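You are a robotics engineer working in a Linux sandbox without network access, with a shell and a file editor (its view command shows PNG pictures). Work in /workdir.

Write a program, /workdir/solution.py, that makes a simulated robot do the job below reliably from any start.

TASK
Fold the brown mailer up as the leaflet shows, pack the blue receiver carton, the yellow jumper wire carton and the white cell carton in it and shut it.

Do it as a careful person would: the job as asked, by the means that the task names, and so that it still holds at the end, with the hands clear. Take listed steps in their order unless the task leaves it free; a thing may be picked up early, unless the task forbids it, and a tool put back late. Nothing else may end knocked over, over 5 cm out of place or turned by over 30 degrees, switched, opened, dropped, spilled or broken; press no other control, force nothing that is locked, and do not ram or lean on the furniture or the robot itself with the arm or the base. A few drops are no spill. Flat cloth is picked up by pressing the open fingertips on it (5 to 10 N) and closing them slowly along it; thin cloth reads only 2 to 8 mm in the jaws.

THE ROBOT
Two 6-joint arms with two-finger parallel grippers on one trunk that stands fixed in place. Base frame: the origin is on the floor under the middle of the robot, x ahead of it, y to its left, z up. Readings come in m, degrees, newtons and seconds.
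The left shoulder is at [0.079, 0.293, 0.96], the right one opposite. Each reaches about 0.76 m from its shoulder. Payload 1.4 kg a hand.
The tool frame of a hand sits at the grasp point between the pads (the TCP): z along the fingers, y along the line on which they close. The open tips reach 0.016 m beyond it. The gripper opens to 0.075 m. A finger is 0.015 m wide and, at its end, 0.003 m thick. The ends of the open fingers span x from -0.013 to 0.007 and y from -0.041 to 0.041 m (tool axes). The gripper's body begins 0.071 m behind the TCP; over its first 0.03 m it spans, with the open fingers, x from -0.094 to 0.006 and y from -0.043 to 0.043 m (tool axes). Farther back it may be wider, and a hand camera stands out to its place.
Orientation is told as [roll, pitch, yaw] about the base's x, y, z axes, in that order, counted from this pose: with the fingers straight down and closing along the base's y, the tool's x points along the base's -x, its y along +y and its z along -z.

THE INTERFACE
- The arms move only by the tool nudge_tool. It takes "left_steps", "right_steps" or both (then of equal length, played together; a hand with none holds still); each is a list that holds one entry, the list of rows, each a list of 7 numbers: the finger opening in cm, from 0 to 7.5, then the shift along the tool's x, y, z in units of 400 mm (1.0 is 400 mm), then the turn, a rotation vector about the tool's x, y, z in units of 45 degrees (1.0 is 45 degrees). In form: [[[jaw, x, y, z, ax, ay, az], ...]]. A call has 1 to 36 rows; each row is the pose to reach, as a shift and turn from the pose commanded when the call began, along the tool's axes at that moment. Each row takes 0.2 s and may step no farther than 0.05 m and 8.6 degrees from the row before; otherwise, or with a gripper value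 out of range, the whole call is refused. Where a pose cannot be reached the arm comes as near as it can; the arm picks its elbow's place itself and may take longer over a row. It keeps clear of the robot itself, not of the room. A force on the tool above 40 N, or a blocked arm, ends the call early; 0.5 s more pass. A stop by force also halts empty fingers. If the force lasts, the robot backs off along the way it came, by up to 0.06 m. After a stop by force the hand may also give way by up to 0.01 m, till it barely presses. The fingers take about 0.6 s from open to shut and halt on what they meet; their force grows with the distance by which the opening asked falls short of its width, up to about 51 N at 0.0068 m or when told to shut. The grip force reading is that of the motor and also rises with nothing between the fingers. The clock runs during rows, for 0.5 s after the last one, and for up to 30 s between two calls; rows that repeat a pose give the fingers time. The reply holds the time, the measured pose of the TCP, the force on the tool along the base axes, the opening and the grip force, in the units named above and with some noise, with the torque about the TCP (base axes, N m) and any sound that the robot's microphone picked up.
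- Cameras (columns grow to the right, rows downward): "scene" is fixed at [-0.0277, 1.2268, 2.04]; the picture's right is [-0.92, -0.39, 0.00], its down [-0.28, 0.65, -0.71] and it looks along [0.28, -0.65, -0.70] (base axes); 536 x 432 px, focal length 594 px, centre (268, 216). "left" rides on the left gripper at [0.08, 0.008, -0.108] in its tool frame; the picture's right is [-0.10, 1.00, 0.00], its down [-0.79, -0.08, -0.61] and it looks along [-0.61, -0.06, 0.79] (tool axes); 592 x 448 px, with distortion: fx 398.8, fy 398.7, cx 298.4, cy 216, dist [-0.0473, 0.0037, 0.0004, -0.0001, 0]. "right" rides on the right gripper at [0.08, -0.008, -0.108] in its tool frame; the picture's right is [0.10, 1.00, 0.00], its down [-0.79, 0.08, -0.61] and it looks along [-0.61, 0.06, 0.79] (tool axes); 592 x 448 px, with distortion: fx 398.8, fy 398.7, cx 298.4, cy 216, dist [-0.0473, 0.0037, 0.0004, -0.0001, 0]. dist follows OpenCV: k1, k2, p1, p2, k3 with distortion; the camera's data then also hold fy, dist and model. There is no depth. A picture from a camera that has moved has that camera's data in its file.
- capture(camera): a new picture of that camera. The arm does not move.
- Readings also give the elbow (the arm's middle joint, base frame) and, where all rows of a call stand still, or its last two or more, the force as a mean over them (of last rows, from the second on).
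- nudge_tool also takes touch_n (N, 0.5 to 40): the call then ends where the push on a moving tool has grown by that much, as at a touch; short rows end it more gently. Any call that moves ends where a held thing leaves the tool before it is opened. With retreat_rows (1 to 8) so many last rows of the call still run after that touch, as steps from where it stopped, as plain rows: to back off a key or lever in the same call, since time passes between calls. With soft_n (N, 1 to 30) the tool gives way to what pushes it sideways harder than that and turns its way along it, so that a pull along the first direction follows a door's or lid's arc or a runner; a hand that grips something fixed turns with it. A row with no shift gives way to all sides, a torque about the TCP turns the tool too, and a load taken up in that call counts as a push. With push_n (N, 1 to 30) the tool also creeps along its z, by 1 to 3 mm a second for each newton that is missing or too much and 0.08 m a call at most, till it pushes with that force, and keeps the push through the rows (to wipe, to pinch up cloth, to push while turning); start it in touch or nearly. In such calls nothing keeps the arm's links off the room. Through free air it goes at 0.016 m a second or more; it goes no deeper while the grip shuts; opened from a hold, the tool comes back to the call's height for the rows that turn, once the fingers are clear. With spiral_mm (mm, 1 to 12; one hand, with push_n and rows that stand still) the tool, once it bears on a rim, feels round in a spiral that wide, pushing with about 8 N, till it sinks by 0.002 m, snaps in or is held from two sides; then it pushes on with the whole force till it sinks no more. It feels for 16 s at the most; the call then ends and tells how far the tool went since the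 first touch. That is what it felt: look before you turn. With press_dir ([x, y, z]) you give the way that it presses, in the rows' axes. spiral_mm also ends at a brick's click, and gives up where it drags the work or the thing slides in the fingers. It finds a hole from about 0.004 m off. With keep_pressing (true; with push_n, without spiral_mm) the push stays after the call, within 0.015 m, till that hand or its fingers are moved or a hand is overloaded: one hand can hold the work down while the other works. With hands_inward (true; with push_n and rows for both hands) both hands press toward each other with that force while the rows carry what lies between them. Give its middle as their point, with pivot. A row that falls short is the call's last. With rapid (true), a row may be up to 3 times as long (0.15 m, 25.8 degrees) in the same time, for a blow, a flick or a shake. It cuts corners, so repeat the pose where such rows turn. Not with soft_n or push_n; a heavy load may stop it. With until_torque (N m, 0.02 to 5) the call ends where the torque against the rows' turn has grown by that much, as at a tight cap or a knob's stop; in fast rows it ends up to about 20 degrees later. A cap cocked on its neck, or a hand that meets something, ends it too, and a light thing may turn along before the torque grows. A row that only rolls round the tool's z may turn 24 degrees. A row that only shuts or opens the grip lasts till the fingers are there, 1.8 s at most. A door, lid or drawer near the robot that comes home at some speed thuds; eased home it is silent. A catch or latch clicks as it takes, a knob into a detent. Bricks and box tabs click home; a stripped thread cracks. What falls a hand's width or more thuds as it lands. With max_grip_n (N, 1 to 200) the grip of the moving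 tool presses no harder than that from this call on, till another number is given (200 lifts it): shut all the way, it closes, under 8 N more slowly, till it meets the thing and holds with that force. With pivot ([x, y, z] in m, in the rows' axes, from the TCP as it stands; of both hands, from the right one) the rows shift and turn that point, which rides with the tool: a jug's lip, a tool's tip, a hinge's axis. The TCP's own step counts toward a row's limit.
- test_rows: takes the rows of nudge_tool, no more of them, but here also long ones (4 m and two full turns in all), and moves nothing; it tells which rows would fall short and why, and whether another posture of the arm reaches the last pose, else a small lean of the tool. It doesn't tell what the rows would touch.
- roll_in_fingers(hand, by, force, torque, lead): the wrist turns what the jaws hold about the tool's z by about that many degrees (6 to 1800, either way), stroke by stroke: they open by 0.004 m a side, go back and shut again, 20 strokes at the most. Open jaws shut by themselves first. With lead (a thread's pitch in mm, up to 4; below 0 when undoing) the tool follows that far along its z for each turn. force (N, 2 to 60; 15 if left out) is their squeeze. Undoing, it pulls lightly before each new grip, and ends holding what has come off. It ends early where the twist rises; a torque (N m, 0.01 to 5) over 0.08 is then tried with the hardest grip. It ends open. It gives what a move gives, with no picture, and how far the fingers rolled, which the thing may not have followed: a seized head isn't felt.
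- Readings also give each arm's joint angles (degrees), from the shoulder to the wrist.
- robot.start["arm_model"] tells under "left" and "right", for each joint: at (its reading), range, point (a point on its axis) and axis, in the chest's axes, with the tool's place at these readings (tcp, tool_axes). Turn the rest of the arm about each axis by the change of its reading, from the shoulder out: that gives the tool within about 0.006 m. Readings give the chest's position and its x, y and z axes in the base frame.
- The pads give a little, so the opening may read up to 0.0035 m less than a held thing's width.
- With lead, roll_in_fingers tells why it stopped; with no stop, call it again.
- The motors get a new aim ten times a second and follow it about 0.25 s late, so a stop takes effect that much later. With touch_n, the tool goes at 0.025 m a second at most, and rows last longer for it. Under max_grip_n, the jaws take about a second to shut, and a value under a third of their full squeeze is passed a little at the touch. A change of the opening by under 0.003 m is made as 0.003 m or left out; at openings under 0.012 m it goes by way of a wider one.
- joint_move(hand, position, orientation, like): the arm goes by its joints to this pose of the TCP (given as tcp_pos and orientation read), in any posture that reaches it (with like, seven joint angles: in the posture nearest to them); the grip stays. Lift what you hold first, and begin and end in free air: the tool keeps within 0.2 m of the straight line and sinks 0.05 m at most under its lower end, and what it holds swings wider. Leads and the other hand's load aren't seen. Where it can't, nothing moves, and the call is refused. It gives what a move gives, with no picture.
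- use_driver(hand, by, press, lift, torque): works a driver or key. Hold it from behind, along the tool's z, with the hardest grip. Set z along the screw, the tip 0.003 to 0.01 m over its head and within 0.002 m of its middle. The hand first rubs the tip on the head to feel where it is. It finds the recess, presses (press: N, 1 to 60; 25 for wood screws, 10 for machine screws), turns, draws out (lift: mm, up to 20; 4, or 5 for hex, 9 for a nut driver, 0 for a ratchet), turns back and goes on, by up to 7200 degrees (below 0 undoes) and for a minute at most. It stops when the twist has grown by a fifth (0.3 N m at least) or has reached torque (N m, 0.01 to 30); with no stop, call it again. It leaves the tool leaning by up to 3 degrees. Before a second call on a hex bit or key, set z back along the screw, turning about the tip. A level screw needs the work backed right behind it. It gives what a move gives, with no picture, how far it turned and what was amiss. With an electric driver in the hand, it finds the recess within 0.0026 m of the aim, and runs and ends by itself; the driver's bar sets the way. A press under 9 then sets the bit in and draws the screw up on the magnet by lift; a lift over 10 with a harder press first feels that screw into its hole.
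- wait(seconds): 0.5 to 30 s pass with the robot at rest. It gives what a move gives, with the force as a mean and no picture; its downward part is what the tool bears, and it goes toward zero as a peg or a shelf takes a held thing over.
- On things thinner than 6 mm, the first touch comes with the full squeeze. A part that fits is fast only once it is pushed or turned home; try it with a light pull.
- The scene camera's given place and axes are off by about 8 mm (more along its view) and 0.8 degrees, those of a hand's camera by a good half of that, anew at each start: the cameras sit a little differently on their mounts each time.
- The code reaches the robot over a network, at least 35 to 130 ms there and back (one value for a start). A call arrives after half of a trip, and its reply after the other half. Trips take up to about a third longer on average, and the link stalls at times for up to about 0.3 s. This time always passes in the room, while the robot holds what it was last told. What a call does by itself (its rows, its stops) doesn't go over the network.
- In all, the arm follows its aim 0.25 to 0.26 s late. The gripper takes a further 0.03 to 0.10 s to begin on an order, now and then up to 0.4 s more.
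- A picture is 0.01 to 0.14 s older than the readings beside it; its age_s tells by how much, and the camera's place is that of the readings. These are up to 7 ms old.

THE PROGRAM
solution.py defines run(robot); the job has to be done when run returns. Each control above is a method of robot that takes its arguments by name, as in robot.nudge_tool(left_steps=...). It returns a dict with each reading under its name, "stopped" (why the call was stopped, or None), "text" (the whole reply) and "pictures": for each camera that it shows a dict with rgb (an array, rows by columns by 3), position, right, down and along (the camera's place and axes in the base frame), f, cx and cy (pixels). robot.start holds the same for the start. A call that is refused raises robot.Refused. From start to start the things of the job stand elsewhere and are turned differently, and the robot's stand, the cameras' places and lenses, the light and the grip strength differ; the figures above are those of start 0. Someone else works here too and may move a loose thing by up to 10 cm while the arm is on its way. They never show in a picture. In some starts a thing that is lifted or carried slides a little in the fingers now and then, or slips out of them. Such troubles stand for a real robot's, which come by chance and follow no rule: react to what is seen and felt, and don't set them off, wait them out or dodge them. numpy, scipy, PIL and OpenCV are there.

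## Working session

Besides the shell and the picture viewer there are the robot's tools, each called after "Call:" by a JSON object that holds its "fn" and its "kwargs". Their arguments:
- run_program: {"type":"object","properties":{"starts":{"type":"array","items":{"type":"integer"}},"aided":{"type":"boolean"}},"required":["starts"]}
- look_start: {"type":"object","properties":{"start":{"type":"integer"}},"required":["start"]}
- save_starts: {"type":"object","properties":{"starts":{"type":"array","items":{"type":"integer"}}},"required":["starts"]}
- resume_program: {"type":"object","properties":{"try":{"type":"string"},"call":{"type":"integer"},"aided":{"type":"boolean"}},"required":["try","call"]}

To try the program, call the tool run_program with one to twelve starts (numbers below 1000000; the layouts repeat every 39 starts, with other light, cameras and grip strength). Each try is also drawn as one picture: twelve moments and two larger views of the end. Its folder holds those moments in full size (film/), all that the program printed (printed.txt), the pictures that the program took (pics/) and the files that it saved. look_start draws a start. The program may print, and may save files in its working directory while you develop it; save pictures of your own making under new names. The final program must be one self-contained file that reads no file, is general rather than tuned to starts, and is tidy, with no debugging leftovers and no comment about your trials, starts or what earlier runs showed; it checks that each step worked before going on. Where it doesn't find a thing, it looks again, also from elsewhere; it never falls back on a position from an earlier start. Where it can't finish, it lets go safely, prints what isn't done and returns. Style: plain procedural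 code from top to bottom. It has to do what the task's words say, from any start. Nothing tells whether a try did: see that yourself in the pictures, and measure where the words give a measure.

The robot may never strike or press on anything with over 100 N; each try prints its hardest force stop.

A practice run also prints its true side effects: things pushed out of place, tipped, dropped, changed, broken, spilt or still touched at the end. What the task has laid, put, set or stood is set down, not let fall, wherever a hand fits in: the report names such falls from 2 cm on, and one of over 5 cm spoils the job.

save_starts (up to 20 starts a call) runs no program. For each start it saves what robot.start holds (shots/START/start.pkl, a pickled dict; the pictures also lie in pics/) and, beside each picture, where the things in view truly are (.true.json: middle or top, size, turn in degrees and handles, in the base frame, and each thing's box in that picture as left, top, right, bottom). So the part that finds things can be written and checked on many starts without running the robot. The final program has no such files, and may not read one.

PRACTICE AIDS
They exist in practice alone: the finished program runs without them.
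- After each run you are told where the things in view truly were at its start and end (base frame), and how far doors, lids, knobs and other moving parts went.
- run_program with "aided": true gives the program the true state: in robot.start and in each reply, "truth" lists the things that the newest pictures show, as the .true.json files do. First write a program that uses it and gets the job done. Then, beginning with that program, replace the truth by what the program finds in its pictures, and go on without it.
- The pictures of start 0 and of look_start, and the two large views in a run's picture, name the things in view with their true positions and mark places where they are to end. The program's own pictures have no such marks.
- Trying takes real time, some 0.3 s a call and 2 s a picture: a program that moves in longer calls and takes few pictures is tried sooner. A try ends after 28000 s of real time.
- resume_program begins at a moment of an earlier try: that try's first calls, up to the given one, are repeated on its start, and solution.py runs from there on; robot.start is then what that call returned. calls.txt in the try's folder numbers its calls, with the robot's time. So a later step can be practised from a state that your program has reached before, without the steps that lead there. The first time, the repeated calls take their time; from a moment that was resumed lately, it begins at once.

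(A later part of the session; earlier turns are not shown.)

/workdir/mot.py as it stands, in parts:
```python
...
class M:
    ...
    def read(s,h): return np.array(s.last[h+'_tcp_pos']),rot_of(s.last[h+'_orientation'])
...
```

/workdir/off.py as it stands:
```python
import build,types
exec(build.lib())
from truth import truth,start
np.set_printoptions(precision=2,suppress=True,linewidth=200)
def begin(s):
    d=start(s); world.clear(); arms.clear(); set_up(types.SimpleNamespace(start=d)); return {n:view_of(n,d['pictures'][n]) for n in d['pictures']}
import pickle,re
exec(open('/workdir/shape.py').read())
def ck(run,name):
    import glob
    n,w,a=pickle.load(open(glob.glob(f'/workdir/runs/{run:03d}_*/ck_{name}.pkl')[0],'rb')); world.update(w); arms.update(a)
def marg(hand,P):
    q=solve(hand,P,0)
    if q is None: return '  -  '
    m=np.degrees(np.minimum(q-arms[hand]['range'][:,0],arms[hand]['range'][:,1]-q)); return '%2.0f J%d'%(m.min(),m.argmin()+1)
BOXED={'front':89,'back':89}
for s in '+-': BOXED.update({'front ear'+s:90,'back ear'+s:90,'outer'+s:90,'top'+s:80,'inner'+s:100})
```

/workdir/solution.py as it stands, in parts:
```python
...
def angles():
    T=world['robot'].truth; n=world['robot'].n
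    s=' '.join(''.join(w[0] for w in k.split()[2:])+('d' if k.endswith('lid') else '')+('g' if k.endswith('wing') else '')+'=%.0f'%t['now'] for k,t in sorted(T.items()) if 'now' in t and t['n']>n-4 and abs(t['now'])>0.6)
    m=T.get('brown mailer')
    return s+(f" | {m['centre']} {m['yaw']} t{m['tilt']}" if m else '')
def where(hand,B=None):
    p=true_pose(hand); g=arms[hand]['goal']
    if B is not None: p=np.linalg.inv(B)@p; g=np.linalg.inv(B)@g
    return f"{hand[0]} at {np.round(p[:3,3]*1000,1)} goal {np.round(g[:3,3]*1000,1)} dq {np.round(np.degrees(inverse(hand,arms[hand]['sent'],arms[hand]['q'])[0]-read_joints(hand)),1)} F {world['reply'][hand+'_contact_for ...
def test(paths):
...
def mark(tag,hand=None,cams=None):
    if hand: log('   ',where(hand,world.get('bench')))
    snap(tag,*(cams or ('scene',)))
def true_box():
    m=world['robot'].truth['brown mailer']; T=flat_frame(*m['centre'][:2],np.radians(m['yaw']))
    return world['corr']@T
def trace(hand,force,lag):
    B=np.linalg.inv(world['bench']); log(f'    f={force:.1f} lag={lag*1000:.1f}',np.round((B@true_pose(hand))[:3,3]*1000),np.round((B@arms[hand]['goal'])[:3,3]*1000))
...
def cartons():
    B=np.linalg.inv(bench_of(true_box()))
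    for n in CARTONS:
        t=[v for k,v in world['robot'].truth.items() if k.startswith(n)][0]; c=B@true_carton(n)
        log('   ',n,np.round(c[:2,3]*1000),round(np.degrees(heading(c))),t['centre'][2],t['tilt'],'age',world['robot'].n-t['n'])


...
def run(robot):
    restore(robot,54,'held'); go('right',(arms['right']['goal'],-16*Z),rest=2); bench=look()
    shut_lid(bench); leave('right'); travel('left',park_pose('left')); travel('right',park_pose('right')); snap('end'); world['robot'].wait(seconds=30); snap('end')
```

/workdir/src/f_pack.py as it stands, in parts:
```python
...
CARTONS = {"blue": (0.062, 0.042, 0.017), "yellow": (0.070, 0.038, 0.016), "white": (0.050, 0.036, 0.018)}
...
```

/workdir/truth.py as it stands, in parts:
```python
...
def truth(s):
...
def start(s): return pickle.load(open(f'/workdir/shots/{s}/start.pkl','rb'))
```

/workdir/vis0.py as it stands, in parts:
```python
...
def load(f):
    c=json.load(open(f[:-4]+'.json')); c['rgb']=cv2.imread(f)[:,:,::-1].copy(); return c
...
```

View /workdir/v/a.png

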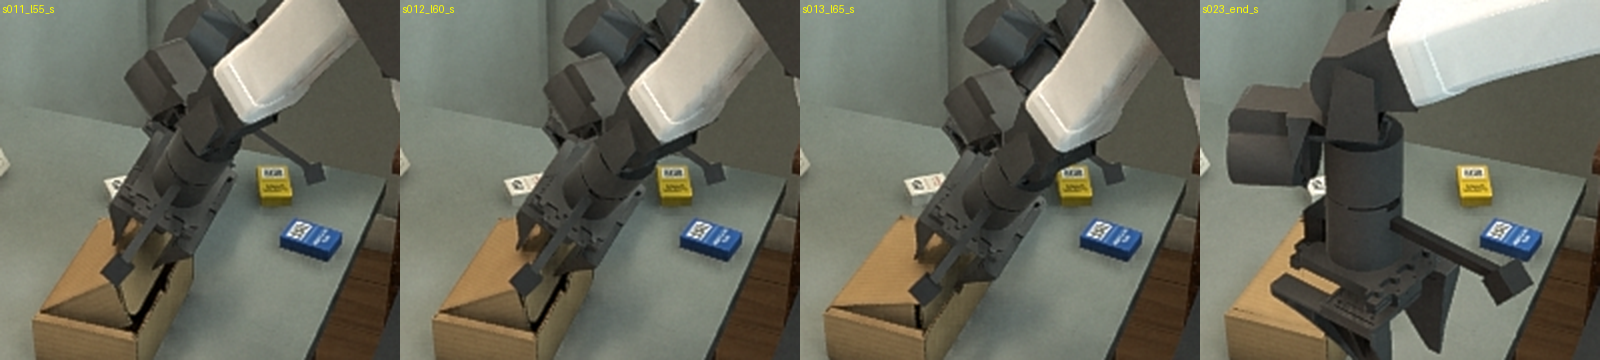

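```bash
cd /workdir; for r in 007 026 029 033 034 035 045 046 054; do echo "=== $r"; f=$(ls runs/${r}_*/solution.py); python3 - $f <<'E'
import sys,re
s=open(sys.argv[1]).read()
i=max(s.rfind(k) for k in ("def trace(","def true_box(","def mark(","def test(","def where(","def cartons(","def angles("))
t=s[i:]; m=re.search(r'\n(?=\S)',t); print(t[m.end():][:2600])
E
done; cat build.py truth.py
```

```text
=== 007
def run(robot):
    set_up(Proxy(robot))
    for h in HANDS: synchronise(h)
    move({h:[park_pose(h)] for h in HANDS},0.2)
    blank,score=search_blank([take('scene')])
    views=[]
    for h in HANDS:
        views+=survey(h,blank); go(h,park_pose(h)); log(h,len(views)); learn_friction(h)
    blank=calibrate(views,blank); world['box']=blank
    log(blank[:3,3],np.degrees(heading(blank)),world['calibration'])
    for h in HANDS:
        a=arms[h];log(h,np.degrees(a['offset']),(a['mount']-camera_mount(h))[:3,3]*1000,np.degrees(a['friction']),np.degrees(a['sag']))
    checkpoint('cal')
    B=blank
    for p in ((0,0,0.05),(-0.1,0,0.03),(-0.1,-0.05,0.02),(-0.1,-0.05,0.01),(-0.095,-0.05,0.01),(-0.2,0.0,0.01)):
        go('left',tool(place(B,p),-20),jaw=0.0,rest=2); log(where('left',B)); settle('left'); log('   ',where('left',B))
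    go('left',tool(place(B,(-0.05,0,0.01))))
    for z in (6,4,2,0,-3,-6,-10,-15):
        go('left',tool(place(B,(-0.05,0,z/1000))),speed=0.03,rest=2); log(where('left',B))

=== 026
SPOTS=np.array([(x*s,y,0) for s in (1,-1) for x,y in ((0.11,-0.083),(0.125,0),(0.11,0.083),(0.105,0.175))])
def stroke(box,target,press=9):
    mid=blend(box,target,0.5); P=place(mid,SPOTS); best=None
    for i in range(8):
        for j in range(8):
            d=P[i]-P[j]
            if d[1]>0.2:
                cost=abs(np.arctan2(d[0],d[1]))+3*max(P[i][0],P[j][0])
                if best is None or cost<best[0]: best=(cost,i,j)
    pts={'left':SPOTS[best[1]],'right':SPOTS[best[2]]}; log(pts)
    def at(h,b,z): return hand_at(h,flat_frame(*place(b,pts[h])[:2],0),(0,0,z),20,-15)
    move({h:[at(h,box,0.07)] for h in HANDS},jaw=0.0,rest=2); move({h:[at(h,box,0.015)] for h in HANDS},rest=1)
    move({h:[at(h,box,0.004),(at(h,box,0.003),-press*Z)] for h in HANDS},speed=0.04,rest=2)
    for h in HANDS: log(where(h))
    path=[blend(box,target,s) for s in np.linspace(0,1,17)]
    move({h:[(at(h,b,0.003),-press*Z+0.55*press*unit(at(h,b,0)[:3,3]-at(h,a,0)[:3,3])) for a,b in zip(path,path[1:])] for h in HANDS},speed=0.08,rest=2)
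    for h in HANDS: log(where(h))
    move({h:[(at(h,target,0.003),-2*Z),at(h,target,0.02),at(h,target,0.07)] for h in HANDS},speed=0.08)
    snap('stroke','scene'); M=true_box(); log('  true',M[:2,3],np.degrees(heading(M)))
def run(robot):
    restore(robot,7,'cal'); B=world['box']; world['corr']=B@np.linalg.inv(flat_frame(0.432,0.118,np.radians(-93)))
    stroke(B,flat_frame(0.41,0.15,np.radians(-45))); stroke(true_box(),flat_frame(0.41,0.14,0))
    checkpoint('A')

=== 029
def overfold(hand, bench, ahead, hinge, first, least_lean,last=148):
    def at(angle, radius=0.05):
        return hand_at(hand, bench, on_arc(hinge, radius, angle, ahead), np.clip(115 - angle, least_lean, 65), -10)
    go(hand, arms[hand]["goal"], jaw=0.0, rest=3)
    p=at(first); go(hand, p@frame(origin=(0,0,-0.10)), p, speed=0.1)
    mark('at',hand)
    go(hand, *[at(angle) for angle in np.linspace(first, 100, 10)], speed=0.08, rest=2)
    mark('100',hand)
    go(hand, *[at(angle) for angle in np.linspace(100, last, 10)], speed=0.08, rest=2)
    mark("over", hand)
    world["robot"].wait(seconds=25)
    go(hand, *[at(angle) for angle in np.linspace(last, 68, 8)], at(68)@frame(origin=(0,0,-0.06)), speed=0.08)
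    mark("set", hand)
def run(robot):
    restore(robot,28,'under'); bench=world['bench']
    raise_panel('left',bench,0,0.054,0.213,115)
    go('left',hand_at('left',bench,(0,0.27,0.09),65,-10),jaw=0.0)
    overfold('left',bench,0,0.054,45,25); checkpoint('back')

=== 033
def normal(hand,bench,angle,f): return push(hand,bench,f*np.sin(np.radians(angle)),-f*np.cos(np.radians(angle)))
def run(robot):
    restore(robot,29,'back'); bench=world['bench']
    let_go('right',0.05)
    def R(a,r=0.048): return hand_at('right', bench, on_arc(0.054, r, a, 0.03), np.clip(115 - a, 50, 62), -10)
    go('right',hand_at('right',bench,(0.03,0.16,0.05),62,-10))
    def L(a,r=0.195): return hand_at('left', bench, on_arc(0.054, r, a, 0,-0.004), 0, -10)
    go('left',hand_at('left',bench,(0.0,0.16,0.27),10,-10),L(96,0.26),L(96))
    go('left',*[L(a) for a in np.linspace(96,52,10)],speed=0.08,rest=2)
    mark('tilt','left',('scene','right'))
    go('right',hand_at('right',bench,(0.03,0.13,0.012),62,-10),hand_at('right',bench,(0.03,0.102,0.005),62,-10),rest=1); settle('right')
    go('left',*[L(a) for a in np.linspace(52,100,10)],speed=0.08,rest=2)
    mark('untilt','right',('scene','right'))
    hold_down('left',bench,(-0.02,0.012),0,-10)
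    mark('hold','right',('scene','right')); checkpoint('under')
    for part in (np.linspace(10,40,4),np.linspace(40,90,6),np.linspace(90,146,8)):
        go('right',*[(R(a),normal('right',bench,a,3)) for a in part],speed=0.06,rest=2)
        mark('up','right',('scene','left'))
    world["robot"].wait(seconds=25)
    go('right',*[R(a) for a in np.linspace(146,66,8)],R(66)@frame(origin=(0,0,-0.05)),speed=0.06,rest=2)
    mark('set','right'); checkpoint('front')

=== 034
def normal(hand,bench,angle,f=1.0): return push(hand,bench,f*np.sin(np.radians(angle)),-f*np.cos(np.radians(angle)))
def swing(hand,at,way,angles,force=2.0,limit=9.0):
    for angle in angles:
        pose,along=at(angle),way(angle)
        go(hand,(pose,force*along),speed=0.06,rest=1)
        lag=(pose-true_pose(hand))[:3,3]@along
        levers=forward(hand,arms[hand]['q'],True)[1][:3].T@along
        log(f'    {angle:.0f} f={force:.1f} lag={lag*1000:.1f}',np.round((np.linalg.inv(world['bench'])@true_pose(hand))[:3,3]*1000))
        force=np.clip(force+0.7*lag/np.sum(levers**2/STIFFNESS),0,limit)
    return force
def run(robot):
    restore(robot,33,'under'); bench=world['bench']
    def R(a,r=0.05): return hand_at('right', bench, on_arc(0.054, r, a, 0.03), np.clip(115 - a, 50, 62), -10)
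    f=4
    for part in (np.arange(15,60,10),np.arange(65,110,10),np.arange(115,146,10)):
        f=swing('right',R,lambda a:normal('right',bench,a),part,f)
        mark('up','right',('scene','left'))
    world["robot"].wait(seconds=25)
    go('right',*[R(a) for a in np.linspace(140,66,8)],R(66)@frame(origin=(0,0,-0.05)),speed=0.06,rest=2)
    mark('set','right'); checkpoint('front')

=== 035
def carry(hand,box,target):
    bench=bench_of(box)
    grip=np.linalg.inv(box)@tool(place(box,(-0.022,-0.055,0.036)),np.degrees(heading(box)),-10)
    go(hand,shifted(box@grip,0.07*Z),jaw=0.036,rest=2); go(hand,box@grip,speed=0.08); settle(hand)
    move({hand:[box@grip]},jaw=0.0,rest=5,max_grip_n=20); log('grip',world['reply'][hand+'_grip_width'],world['reply'][hand+'_grip_force'])
    grip=np.linalg.inv(box)@true_pose(hand)
    go(hand,*[shifted(blend(box,target,s)@grip,0.006*Z) for s in np.linspace(0,1,10)],speed=0.06,rest=1)
    mark('turned',hand)
    go(hand,target@grip,speed=0.03); settle(hand); M=true_pose(hand)@np.linalg.inv(grip); log('  hand says',M[:2,3],np.degrees(heading(M)))
    go(hand,target@grip,jaw=0.036,rest=4); go(hand,shifted(target@grip,0.09*Z))
    mark('free',hand); M=true_box(); log('  true',M[:2,3],np.degrees(heading(M)))
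def ear_at(hand,bench,end,a,r=0.037):
    c,s=np.cos(np.radians(a)),np.sin(np.radians(a))
    proud=0.0035+0.005*abs(c)
    pt=(end*(0.054-r*s+proud*c),0.0873+r*c+proud*s,0.033 if end>0 else 0.036)
    if end>0: return hand_at(hand,bench,pt,np.interp(a,(0,90),(58,52)),np.interp(a,(0,50,130),(-5,-15,-40)))
    return hand_at(hand,bench,pt,25,np.interp(a,(0,90,140),(-30,-20,-12)))
def fold_ear(hand,bench,end):
    at=lambda a,r=0.037:ear_at(hand,bench,end,a,r)
    way=lambda a:bench[:3,:3]@mirror(hand)@(-end*np.cos(np.radians(a)),-np.sin(np.radians(a)),0)
    first=at(-35,0.045)
    go(hand,first@frame(origin=(0,0,-0.07)),jaw=0.0); go(hand,first,at(-10),speed=0.08)
    f=swing(hand,at,way,np.arange(5,60,15),1.5,5); mark('ear',hand,('scene',hand))
    f=swing(hand,at,way,np.arange(65,156,15),f,5); mark('ear',hand,('scene',hand))
    world['robot'].wait(seconds=20)
    go(hand,*[at(a) for a in np.linspace(140,65,6)],at(65)@frame(origin=(0,0,-0.07)),speed=0.08)
    mark('set',hand,('scene',hand))
def run(robot):
    restore(robot,34,'front'); snap('x'); box=true_box()
    let_go('left',0.11); go('right',tool((0.36,-0.16,0.86),0,-10,30))
    carry('left',box,flat_frame(0.42,0.15,-np.pi/2)); checkpoint('turned')
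    bench=world['bench']=bench_of(true_box())
    go('left',hand_at('left',bench,(-0.05,0.12,0.13),10,-25,-40),hand_at('left',bench,(-0.05,0.22,0.10),40,-15),hand_at('left',bench,(0.08,0.22,0.08),58,-5),jaw=0.0)
    hold_down('right',bench,(-0.012,0.03),12,-20,0.10); checkpoint('held')
    fold_ear('left',bench,1)
    go('left',hand_at('left',bench,(-0.06,0.17,0.12),30,-30))
    fold_ear('left',bench,-1); checkpoint('ears')

=== 045
def run(robot):
    restore(robot,44,'side'); snap('x'); box=true_box(); bench=world['bench']=bench_of(box)
    H=arms['right']['goal']; go('right',H,jaw=0.036,rest=3); go('right',backed_off(H,0.07)); go('right',hand_at('right',bench,(0,0.2,0.14),30,-15,-40),hand_at('right',bench,(0.02,0.22,0.12),50,-10))
    snap('x'); box=true_box(); bench=world['bench']=bench_of(box)
    pinch('left',palm_press('left',bench,0)[0]@frame(origin=(0,0,-0.002)))
    grip=np.linalg.inv(box)@true_pose('left'); target=flat_frame(0.41,0.13,-np.pi/2)
    go('left',*[shifted(blend(box,target,s)@grip,0.002*Z) for s in np.linspace(0,1,6)],speed=0.05,rest=1); settle('left')
    go('left',(arms['left']['goal'],palm_press('left',bench_of(target),10)[1]),rest=2)
    snap('moved'); bench=world['bench']=bench_of(true_box()); checkpoint('moved')
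    fold_ears('right',bench); checkpoint('ears')
    right_back_wall('right',bench); snap('x'); bench=world['bench']=bench_of(true_box())
    roll_side('right',bench); checkpoint('sides')

=== 046
def run(robot):
    restore(robot,45,'ears'); snap('x'); bench=world['bench']=bench_of(true_box())
    go('right',hand_at('right',bench,(0.0,0.2,0.1),20,-15))
    roll_side('right',bench); checkpoint('sides')

=== 054
def side_park(h,bench): travel(h,hand_at(h,bench,(0.0,0.22,0.15),50,-15),0.0)
def look():
    snap('x'); world['bench']=bench_of(true_box()); return world['bench']
def run(robot):
    restore(robot,47,'folded'); bench=world['bench']
    for h in ('right','left'):
        hold_front(OTHER[h],bench); bench=look()
        side_park(h,bench); fold_wing(h,bench,167,20)
        free_front(OTHER[h]); side_park(OTHER[h],bench); bench=look()
    checkpoint('wings')
    travel('left',hand_at('left',bench,(-0.06,0.2,0.16),30,-25),0.0)
    hold_side('left',bench); bench=look()
    crease_tuck(bench); leave('left')
    travel('left',hand_at('left',bench,(-0.06,0.15,0.24),0,-25,-90),0.05)
    travel('right',hand_at('right',bench,(-0.06,0.2,0.16),30,-25),0.0); bench=look()
    hold_side('right',bench); bench=look(); checkpoint('held')
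    shut_lid('left',bench)

import sys,glob
def lib(): return '\n\n'.join(open(f).read() for f in sorted(glob.glob('/workdir/src/*.py')))
if __name__=='__main__':
    files=sys.argv[1:] or ['shape.py','dev.py','e.py']
    open('/workdir/solution.py','w').write(lib()+''.join('\n\n'+open('/workdir/'+f).read() for f in files))
import json,pickle,numpy as np
def truth(s):
    T={}
    for c in ['scene','left','right']:
        for t in json.load(open(f'/workdir/shots/{s}/pics/000_{c}.true.json'))['things']: T[t['name']]=t
    m=np.array(T['brown mailer']['centre']); 
    a=[]
    for n,ref in (('back wall',90),('front wall',-90),('left outer wall',180),('right outer wall',0),('left inner wall',180),('right inner wall',0),('lid',90)):
        t=T.get('brown mailer '+n)
        if t: d=np.array(t['centre'])-m; a.append((d[0]+1j*d[1])*np.exp(-1j*np.radians(ref))*np.hypot(d[0],d[1]))
    return np.array([m[0],m[1],np.angle(sum(a))]),T
def start(s): return pickle.load(open(f'/workdir/shots/{s}/start.pkl','rb'))
```

```bash
cd /workdir; cat > o1.py <<'E'
from off import *
import matplotlib; matplotlib.use('Agg'); import matplotlib.pyplot as plt
tab=pickle.load(open('tab.pkl','rb')); print(type(tab), (list(tab.items())[:2] if isinstance(tab,dict) else tab[:2]))
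p,T=truth(2); print([ (k,v.get('centre',v.get('top')),v.get('size')) for k,v in T.items() if not k.startswith('brown')])
E
python3 o1.py
```

```text
Traceback (most recent call last):
  File "/workdir/o1.py", line 2, in <module>
    import matplotlib; matplotlib.use('Agg'); import matplotlib.pyplot as plt
    ^^^^^^^^^^^^^^^^^
ModuleNotFoundError: No module named 'matplotlib'
```

```bash
cd /workdir; cat > o1.py <<'E'
from off import *
tab=pickle.load(open('tab.pkl','rb')); print(type(tab), (list(tab.items())[:2] if isinstance(tab,dict) else tab[:2]))
p,T=truth(2); print([ (k,v.get('centre',v.get('top')),v.get('size')) for k,v in T.items() if not k.startswith('brown')])
E
python3 o1.py; cat tops.py
```

```text
<class 'list'> [{('cam', 'cam'): np.float64(0.15539242941536252), ('cam', 'm5'): np.float64(0.06795169695600442), ('cam', 'm4'): np.float64(0.1508082791171607), ('cam', 'fore'): np.float64(0.16462126826584506), ('cam', 'upper'): np.float64(0.2907203681200392), ('cam', 'f'): np.float64(0.04593939208074601), ('cam', 'plate'): np.float64(0.05153165079158279), ('cam', 'grm'): np.float64(0.07447446370105283), ('cam', 'm6'): np.float64(0.11490748935133076), ('m5', 'm5'): np.float64(0.030931679007477363), ('m4', 'm5'): np.float64(0.025832707608062014), ('fore', 'm5'): np.float64(0.036116791308638055), ('m5', 'upper'): np.float64(0.1753398753270949), ('f', 'm5'): np.float64(0.01902196935772613), ('m5', 'plate'): np.float64(0.01544409970230435), ('grm', 'm5'): np.float64(0.01885563953173942), ('m5', 'm6'): np.float64(0.013279567310789), ('m4', 'm4'): np.float64(0.11448508934284665), ('fore', 'm4'): np.float64(0.11268206549640743), ('m4', 'upper'): np.float64(0.18801085730157305), ('f', 'm4'): np.float64(0.08442451232983775), ('m4', 'plate'): np.float64(0.08503879625522155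), ('grm', 'm4'): np.float64(0.08264398762478795), ('m4', 'm6'): np.float64(0.09672466282076343), ('fore', 'fore'): np.float64(0.13236217152927543), ('fore', 'upper'): np.float64(0.20470431609716094), ('f', 'fore'): np.float64(0.10336098104179915), ('fore', 'plate'): np.float64(0.10134260140758772), ('fore', 'grm'): np.float64(0.09670606230164142), ('fore', 'm6'): np.float64(0.10883580639159429), ('upper', 'upper'): np.float64(0.348224113982021), ('f', 'upper'): np.float64(0.26536753121760215), ('plate', 'upper'): np.float64(0.2426766527054762), ('grm', 'upper'): np.float64(0.24319777462625453), ('m6', 'upper'): np.float64(0.21232857678929987), ('f', 'f'): np.float64(0.011525742230739561), ('f', 'plate'): np.float64(0.0006802352469229895), ('f', 'grm'): np.float64(0.00047720310451397266), ('f', 'm6'): np.float64(0.01472167974955738), ('plate', 'plate'): np.float64(0.0010765826020921175), ('grm', 'plate'): np.float64(0.00034871415093400707), ('m6', 'plate'): np.float64(0.026444301756383806), ('grm', 'grm'): np.float64(0.004321406324203935), ('grm', 'm6'): np.float64(0.05242742432244411), ('m6', 'm6'): np.float64(0.07867007074766205)}, {('cam', 'cam'): np.float64(0.18041628634152795), ('cam', 'm5'): np.float64(0.10037093443260771), ('cam', 'm4'): np.float64(0.11943831329920929), ('cam', 'fore'): np.float64(0.13547584350384537), ('cam', 'upper'): np.float64(0.31993581996472575), ('cam', 'f'): np.float64(0.09553133508566804), ('cam', 'plate'): np.float64(0.11572972718713637), ('cam', 'grm'): np.float64(0.13865335566999623), ('cam', 'm6'): np.float64(0.11423168826280332), ('m5', 'm5'): np.float64(0.040939593498687664), ('m4', 'm5'): np.float64(0.007309059799483249), ('fore', 'm5'): np.float64(0.014981112354551535), ('m5', 'upper'): np.float64(0.1902033535472771), ('f', 'm5'):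 np.float64(0.07362366170248735), ('m5', 'plate'): np.float64(0.0833339208244865), ('grm', 'm5'): np.float64(0.08264973929727949), ('m5', 'm6'): np.float64(0.028958715134811623), ('m4', 'm4'): np.float64(0.08057534041333962), ('fore', 'm4'): np.float64(0.09468259690976186), ('m4', 'upper'): np.float64(0.21008723071350313), ('f', 'm4'): np.float64(0.08024841465613877), ('m4', 'plate'): np.float64(0.0752426893443452), ('grm', 'm4'): np.float64(0.08461657213225553), ('m4', 'm6'): np.float64(0.0829289136465361), ('fore', 'fore'): np.float64(0.12469168959845785), ('fore', 'upper'): np.float64(0.23367505432593444), ('f', 'fore'): np.float64(0.09517540677755816), ('fore', 'plate'): np.float64(0.09183292216166913), ('fore', 'grm'): np.float64(0.09650951637021164), ('fore', 'm6'): np.float64(0.08825921595719831), ('upper', 'upper'): np.float64(0.43092809446609753), ('f', 'upper'): np.float64(0.2690158743878617), ('plate', 'upper'): np.float64(0.26132068483419046), ('grm', 'upper'): np.float64(0.25443336151663387), ('m6', 'upper'): np.float64(0.24515248805342807), ('f', 'f'): np.float64(0.10587120349892169), ('f', 'plate'): np.float64(0.08044150671293486), ('f', 'grm'): np.float64(0.06691540286067885), ('f', 'm6'): np.float64(0.05583669006656372), ('plate', 'plate'): np.float64(0.1041631091609284), ('grm', 'plate'): np.float64(0.08737330975112124), ('m6', 'plate'): np.float64(0.0644454697768623), ('grm', 'grm'): np.float64(0.10968035723066952), ('grm', 'm6'): np.float64(0.08339247401976073), ('m6', 'm6'): np.float64(0.08675225037641894)}]
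[('blue receiver carton', [0.301, -0.089, 0.748], [0.042, 0.062, 0.017]), ('yellow jumper wire carton', [0.376, -0.183, 0.748], [0.038, 0.07, 0.016]), ('white cell carton', [0.542, -0.108, 0.749], [0.036, 0.05, 0.018])]
from off import *
import sys,json
out=[]
for s in map(int,sys.argv[1:]):
    v=begin(s); c=0.003; xs=np.arange(0.95,0.0,-c); ys=np.arange(0.7,-0.45,-c)
    gy,gx=np.meshgrid(ys,xs); px=project(v['scene'],np.stack([gx,gy,gx*0+TABLE],-1)).astype(np.float32)
    im=cv2.remap(v['scene']['rgb'],px[...,0],px[...,1],cv2.INTER_LINEAR)[:,:,::-1].copy()
    P=lambda x,y:(int((0.7-y)/c),int((0.95-x)/c))
    for x in np.arange(0.1,0.95,0.1):
        for y in np.arange(-0.4,0.7,0.1): cv2.circle(im,P(x,y),1,(255,255,255) if abs(y)>0.01 else (0,0,255),-1)
    cv2.circle(im,P(0.4,0),4,(0,0,255),1); cv2.putText(im,str(s),(3,14),0,0.5,(0,255,255))
    for t in json.load(open(f'shots/{s}/pics/000_scene.true.json'))['things']:
        if 'carton' in t['name']: cv2.circle(im,P(*t['centre'][:2]),12,(255,0,255),1)
    out.append(im)
cv2.imwrite('v/a.png',np.vstack([np.hstack(out[i:i+4]) for i in range(0,len(out),4)]))
```

View /workdir/shots/2/pics/000_scene.png

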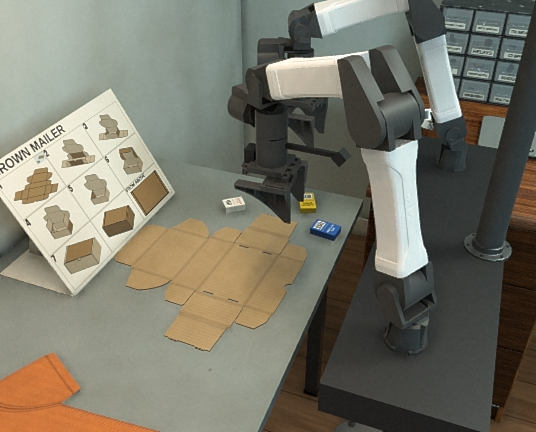

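```bash
cd /workdir; rm tab.pkl; python3 tops.py 0 1 3 4 6 7 8 10 11 12 13 14; python3 - <<'E'
from off import *
for s in range(39):
    p,T=truth(s); r='%2d  %.2f %.2f %4.0f |'%(s,p[0],p[1],np.degrees(p[2]))
    for n in CARTONS:
        t=[v for k,v in T.items() if k.startswith(n)]
        r+=' %s %.2f %5.2f %3.0f'%(n[0],*t[0]['centre'][:2],(t[0]['yaw']+180)%180-90) if t else ' %s ?'%n[0]
    print(r)
E
```

```text
 0  0.35 0.17  -72 | b 0.53 -0.09  73 y 0.26 -0.09  34 w 0.42 -0.16 -28
 1  0.48 0.16 -154 | b 0.35 -0.12 -26 y 0.32 -0.05   1 w 0.68 -0.14 -72
 2  0.43 0.12  -93 | b 0.30 -0.09  -8 y 0.38 -0.18 -67 w 0.54 -0.11  40
 3  0.36 0.19 -123 | b 0.28 -0.14  78 y 0.60 -0.13  17 w 0.42 -0.14 -89
 4  0.45 0.17 -142 | b 0.34 -0.15 -63 y 0.43 -0.14 -42 w 0.55 -0.13  -2
 5  0.43 -0.05   15 | b 0.33 -0.24 -20 y 0.59 -0.24 -26 w 0.49 -0.21  20
 6  0.43 0.15  -60 | b 0.70 -0.06  42 y 0.39 -0.08 -69 w 0.67 -0.16 -76
 7  0.40 0.17 -115 | b 0.38 -0.08  57 y 0.47 -0.12 -57 w 0.62 -0.13 -24
 8  0.33 0.10  -52 | b 0.20 -0.08  73 y 0.32 -0.12  -5 w 0.55 -0.08 -20
 9  0.34 0.13   12 | b 0.29 -0.13   9 y 0.46 -0.07 -61 w 0.36 -0.04 -11
10  0.39 0.18 -100 | b 0.35 -0.12  89 y 0.64 -0.12 -42 w 0.49 -0.14 -54
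11  0.33 0.25  -75 | b 0.24 -0.09   5 y 0.43 -0.09 -44 w 0.34 -0.12  54
12  0.46 0.08  -66 | b 0.47 -0.20  27 y 0.62 -0.14 -13 w 0.74 -0.04  -2
13  0.43 0.11 -101 | b 0.31 -0.25  16 y 0.40 -0.19  57 w 0.53 -0.15  10
14  0.46 0.13  -64 | b 0.37 -0.07 -31 y 0.38 -0.16 -35 w 0.51 -0.15 -39
15  0.42 0.10 -113 | b 0.51 -0.24  23 y 0.36 -0.24  43 w 0.45 -0.16  87
16  0.45 0.10  -12 | b 0.43 -0.11 -60 y 0.55 -0.15 -72 w 0.30 -0.06  53
17  0.37 0.09  -28 | b 0.31 -0.11 -73 y 0.63 -0.10  85 w 0.51 -0.10  65
18  0.50 0.18  177 | b 0.29 -0.18 -42 y 0.35 -0.08  31 w 0.58 -0.16  29
19  0.43 0.14  -40 | b 0.40 -0.06  55 y 0.74 -0.16  36 w 0.55 -0.13 -54
20  0.45 0.19  -66 | b 0.44 -0.07 -38 y 0.57 -0.12 -61 w 0.71 -0.03  23
21  0.41 0.15 -102 | b 0.48 -0.08  82 y 0.60 -0.15 -80 w 0.69 -0.03  56
22  0.38 0.18  -97 | b 0.59 -0.07  78 y 0.33 -0.19  45 w 0.52 -0.10  59
23  0.33 0.17 -124 | b 0.28 -0.10 -59 y 0.59 -0.09 -33 w 0.40 -0.13  35
24  0.40 0.08 -102 | b 0.35 -0.18  15 y 0.49 -0.16  59 w 0.59 -0.13 -43
25  0.31 0.20  -85 | b 0.21 -0.04 -21 y 0.47 -0.10  25 w 0.33 -0.09 -90
26  0.36 0.18  -62 | b 0.55 -0.14   2 y 0.33 -0.04  10 w 0.40 -0.12  14
27  0.39 0.11 -105 | b 0.31 -0.19  49 y 0.62 -0.18  50 w 0.51 -0.13 -33
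28  0.48 0.23   14 | b 0.29 -0.17 -49 y 0.59 -0.07 -83 w 0.53 -0.06 -74
29  0.44 0.20  136 | b 0.33 -0.18  20 y 0.41 -0.10 -85 w 0.53 -0.06 -61
30  0.41 0.07   24 | b 0.53 -0.20  33 y 0.37 -0.20 -19 w 0.52 -0.11 -51
31  0.43 0.21   35 | b 0.32 -0.03   3 y 0.40 -0.12  39 w 0.49 -0.12 -87
32  0.35 0.19 -117 | b 0.38 -0.14  24 y 0.53 -0.14 -44 w 0.59 -0.05  34
33  0.39 0.10  -27 | b 0.32 -0.15 -35 y 0.47 -0.13 -82 w 0.63 -0.10  77
34  0.46 0.27  -42 | b 0.49 -0.10 -19 y 0.51  0.05 -77 w 0.30 -0.10 -13
35  0.35 0.15 -116 | b 0.46 -0.10  -6 y 0.32 -0.10 -17 w 0.31 -0.17  19
36  0.43 0.18  -18 | b 0.52 -0.03 -40 y 0.32 -0.01  65 w 0.38 -0.20  46
37  0.54 0.15   36 | b 0.43 -0.18  -5 y 0.36 -0.09  -8 w 0.57 -0.07 -15
38  0.36 0.26 -134 | b 0.34 -0.15  83 y 0.42 -0.12 -32 w 0.44 -0.03 -58
```

View /workdir/v/a.png

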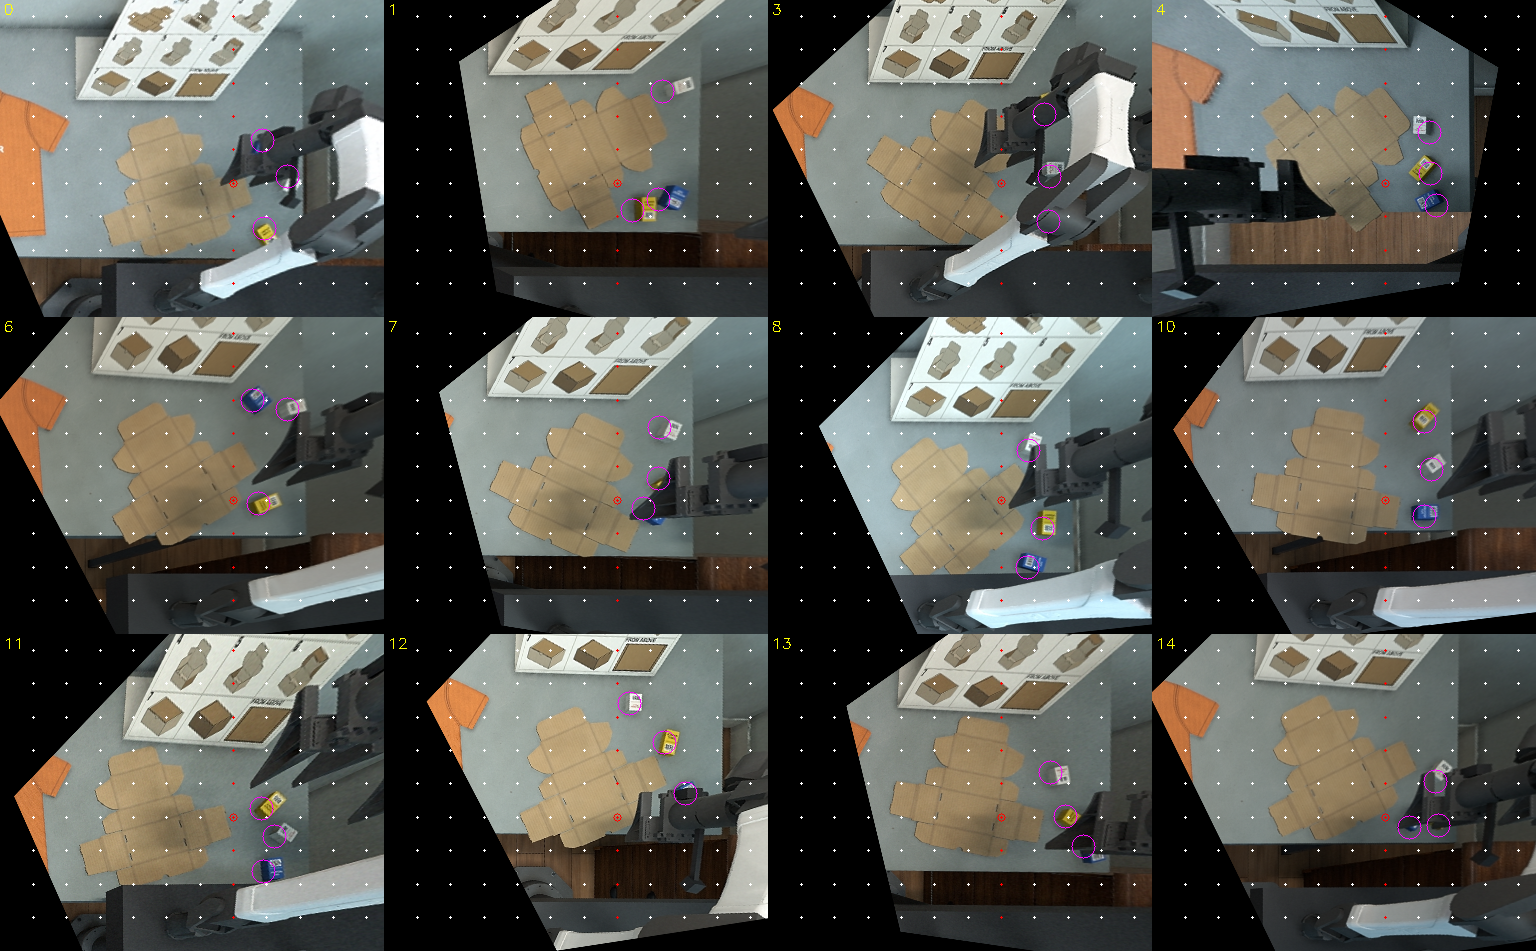

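```bash
cd /workdir
for r in 028 039 041 044; do echo "=== $r"; f=$(ls runs/${r}_*/solution.py); python3 - $f <<'E'
import sys,re
s=open(sys.argv[1]).read()
print(s[s.rfind('def run('):][:1300])
E
done; cat runs/029*/log.txt runs/033*/log.txt runs/026*/log.txt | sed -E 's/ dq \[.*//' | cut -c1-150; python3 - <<'E'
import json
T=json.load(open('/workdir/shots/2/pics/000_scene.true.json'))['things']
for t in T[:6]: print(t)
E
```

```text
=== 028
def run(robot):
    restore(robot,26,'A'); snap('A'); synchronise('left')
    bench=world['bench']=bench_of(true_box()); log(bench)
    go('left',hand_at('left',bench,(0,0.29,0.08),5))
    hold_down('right',bench,(0,0.035),52,-10)
    mark('hold','right')
    get_under('left',bench,0,0.2815); checkpoint('under')
    raise_panel('left',bench,0,0.054,0.213,90)

=== 039
def run(robot):
    restore(robot,38,'upright'); snap('x'); bench=world['bench']=bench_of(true_box()); hand='left'
    go(hand,hand_at(hand,bench,(0,0.2,0.10),5))
    get_under(hand,bench,0,0.2203,0.04)
    def at(angle, out=0.0): return hand_at(hand, bench, on_arc(0.0909, 0.116 + out, angle, 0, 0.0015), 48, -20, 0, (0, 0.02, 0))
    go(hand,*[(at(a),1.0*across(hand,bench,a)) for a in np.linspace(10,88,12)],speed=0.08,rest=2); mark('raised',hand,('scene','right'))
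    go(hand,*[at(a) for a in np.linspace(88,35,6)],at(35,0.04),speed=0.1); mark('let',hand,('scene','right'))
    first=roll_stage(hand,bench,30,0,55,0)[0]
    go(hand,first@frame(origin=(0,0,-0.04)),jaw=0.0,rest=3); go(hand,first,speed=0.08); checkpoint('roll')
    S=lambda *a:roll_stage(hand,bench,*a)
    f=swing(hand,[S(45,0,55,0),S(60,0,48,0),S(75,0,40,0),S(88,0,35,0)],1,6); mark('90',hand,('scene','right'))
    f=swing(hand,[S(88,15,30,0.015),S(86,30,25,0.02),S(84,45,20,0.025),S(84,60,18,0.03)],f,6); mark('r60',hand,('scene','right'))
    let_go('right',0.04); go('right',hand_at('right',bench,(-0.03,0.12,0.14),25,-10))
    f=swing(hand,[S(88,75,10,0.04),S(90,90,0),S(90,105,0),S(90,120,0)],f,6); mark('r120',hand,('scene','right','left'))
    f=swing(hand,[S(90,135,0),S(90,150,0),S(90,165,0)],f,6); mark('r165',hand,(
=== 041
def run(robot):
    restore(robot,40,'roll'); bench=world['bench']; hand='left'
    S=lambda *a:roll_stage(hand,bench,*a)
    f=swing(hand,[S(45,0,55,0),S(60,0,48,0),S(75,0,40,0),S(90,0,35,0)],1,6)
    f=swing(hand,[S(90,15,30,0.015),S(90,30,25,0.02),S(90,45,20,0.03),S(90,60,15,0.045)],f,6); mark('r60',hand)
    f=swing(hand,[S(90,75,8,0.06),S(90,90,0,None,0.108)],f,5); mark('r90',hand,('scene','left'))
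    f=swing(hand,[S(90,105,0,None,0.108),S(90,120,0,None,0.104)],f,5); mark('r120',hand,('scene','left'))
    f=swing(hand,[S(90,135,0,None,0.097),S(90,150,0,None,0.095)],f,5); mark('r150',hand,('scene','left')); checkpoint('r150')
    f=swing(hand,[S(90,165,0)],f,5); mark('r165',hand,('scene','left'))
    move({hand:[S(90,180,0)[0]]},jaw=0.0,rest=4,max_grip_n=200); log(world['reply']['left_grip_width']); mark('pinch',hand,('scene','right','left')); checkpoint('pinch')
    go(hand,S(90,180,0)[0],jaw=0.04,rest=3); go(hand,shifted(S(90,180,0)[0],0.09*Z)); mark('free',hand,('scene','right','left')); checkpoint('side')

=== 044
def run(robot):
    restore(robot,42,'pinch'); hand='left'
    go('right',arms['right']['goal']@frame(origin=(0,0,-0.07))); snap('x'); bench=world['bench']=bench_of(true_box())
    go('right',hand_at('right',bench,(-0.04,0.12,0.2),0,-45,-85))
    hold_front('right',bench); mark('held','right'); bench=world['bench']=bench_of(true_box())
    def P(ahead,z,pitch): return hand_at(hand,bench,(ahead,0.0875,z),0,pitch)
    move({hand:[arms[hand]['goal']]},jaw=0.0,rest=3,max_grip_n=4); mark('loose',hand); log(world['reply']['left_grip_width'],world['reply']['left_grip_force'])
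    ahead=3*bench[:3,0]
    go(hand,(P(0.015,0.028,-35),ahead),(P(0.028,0.025,-46),ahead),speed=0.03,rest=1); mark('tilted',hand,('scene','left'))
    for z,f in ((0.016,3),(0.011,6),(0.011,10),(0.011,15),(0.011,20)):
        go(hand,(P(0.028,z,-46),-f*Z),speed=0.03,rest=2); mark(f'p{f}',hand)
    snap('pressed','left')
    move({hand:[(P(0.028,z,-46),-f*Z)]},jaw=0.0,rest=4,max_grip_n=200); log(world['reply']['left_grip_width']); mark('pinch',hand,('scene','left'))
    go(hand,P(0.028,0.02,-46),jaw=0.04,rest=3); mark('open',hand,('scene','right')); checkpoint('side')

    l at [  1.7 -58.9 223.2] goal [  0.  -59.8 223. ]
raised bw=107 fw=1 ld=9 tf=4 | [0.412, 0.135, 0.741] -9.0 t0
    l at [  6.7 215.7 202.8] goal [  0.  212.9 203.1]
let bw=50 fw=1 ld=1 tf=1 | [0.412, 0.135, 0.741] -9.0 t0
    l at [-6.6 90.5 31.9] goal [-0.  92.2 34. ]
at bw=50 fw=1 ld=1 tf=1 | [0.412, 0.135, 0.741] -9.0 t0
    l at [-0.3 56.7 50.3] goal [-0.  49.3 51.4]
100 bw=88 fw=1 ld=2 tf=1 | [0.412, 0.135, 0.741] -9.0 t0
    l at [-0.3 24.4 33.1] goal [-0.  13.7 31.4]
over bw=135 fw=1 lbe=-1 ld=1 rbe=-1 tf=1 | [0.412, 0.135, 0.741] -9.0 t0
    l at [ -9.9 121.8  83.8] goal [-10.4 119.7  86.7]
set bw=80 fw=1 lbe=-1 ld=1 rbe=-1 tf=1 | [0.412, 0.135, 0.741] -9.0 t0
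CK back 72
    l at [  0.6 171.2 156.5] goal [ -0.  170.9 157.6]
tilt bw=68 fw=1 lbe=-1 rbe=-1 tf=1 | [0.413, 0.138, 0.757] -10.0 t16
    r at [  30.4 -102.7    4.3] goal [  30. -102.    5.]
untilt bw=68 fw=1 rbe=-1 tf=1 | [0.412, 0.136, 0.747] -10.0 t5
    r at [  30.4 -103.9    0.5] goal [  30. -102.    5.]
hold bw=68 fw=11 lbe=-1 rbe=-1 | [0.412, 0.137, 0.741] -10.0 t0
CK under 90
    r at [ 31.7 -94.6  25.2] goal [ 30.  -93.3  29.3]
up bw=68 fw=33 lbe=-1 rbe=-1 | [0.412, 0.137, 0.741] -9.0 t0
    r at [ 29.4 -76.9  33.6] goal [ 30.  -58.   49.5]
up bw=68 fw=54 lbe=-1 rbe=-1 | [0.412, 0.137, 0.741] -9.0 t0
    r at [ 28.2 -47.6   2.8] goal [ 30.  -16.4  31.7]
up bw=69 fw=64 lbe=-1 rbe=-1 | [0.414, 0.141, 0.741] -7.0 t0
    r at [  25.2 -116.9   81. ] goal [  21.3 -114.9   75.4]
set bw=69 fw=36 lbe=-1 rbe=-1 | [0.414, 0.142, 0.741] -7.0 t0
CK front 102
{'left': array([-0.125,  0.   ,  0.   ]), 'right': array([ 0.11 , -0.083,  0.   ])}
l at [424.  252.5 743.6] goal [429.1 249.7 743. ]
r at [341.7  21.3 743.1] goal [339.1  17.3 743. ]
l at [313.8 240.1 744.2] goal [321.6 238.4 743. ]
r at [434.1  15.4 742.5] goal [429.1  13.5 743. ]
stroke  | [0.423, 0.143, 0.742] -55.0 t0
  true [0.4158 0.1496] -53.703763381905006
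{'left': array([-0.105,  0.175,  0.   ]), 'right': array([ 0.11 , -0.083,  0.   ])}
l at [494.7 337.9 744.3] goal [494.7 337.8 743. ]
r at [419.7  11.4 742.1] goal [414.   11.8 743. ]
  ! 38  left hand out of reach, approached as far as the arm can: row 16 (row 16: the arm would meet the robot's body; short by 0.004 m and 0.0 degree
l at [300.5 315.5 744.4] goal [305. 315. 743.]
r at [521.7  56.  743.1] goal [520.  57. 743.]
stroke  | [0.412, 0.135, 0.742] -9.0 t0
  true [0.405  0.1413] -7.703763381905013
CK A 40
{'name': 'brown mailer', 'centre': [0.432, 0.118, 0.741], 'size': [0.181, 0.108, 0.003], 'yaw': -93.0, 'tilt': 0, 'foot_top_z': [0.74, 0.743], 'box': [196, 243, 278, 307]}
{'name': 'blue receiver carton', 'centre': [0.301, -0.089, 0.748], 'size': [0.042, 0.062, 0.017], 'yaw': 82.0, 'tilt': 0, 'foot_top_z': [0.74, 0.757], 'box': [310, 219, 341, 241]}
{'name': 'brown mailer inside', 'top': [0.436, 0.118, 0.743], 'size': [0.137, 0.081], 'yaw': -93.0}
{'name': 'yellow jumper wire carton', 'centre': [0.376, -0.183, 0.748], 'size': [0.038, 0.07, 0.016], 'yaw': 23.0, 'tilt': 0, 'foot_top_z': [0.74, 0.756], 'box': [299, 193, 316, 213]}
{'name': 'white cell carton', 'centre': [0.542, -0.108, 0.749], 'size': [0.036, 0.05, 0.018], 'yaw': 130.0, 'tilt': 0, 'foot_top_z': [0.74, 0.758], 'box': [222, 197, 245, 213]}
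{'name': 'brown mailer front wall', 'centre': [0.347, 0.122, 0.741], 'moves': 'turns', 'axis': [0.05, 1.0, 0.0], 'pivot': [0.378, 0.121, 0.741], 'now': 0.0, 'shut_open': [90.0, 0.0], 'box': [244, 255, 305, 315]}
```

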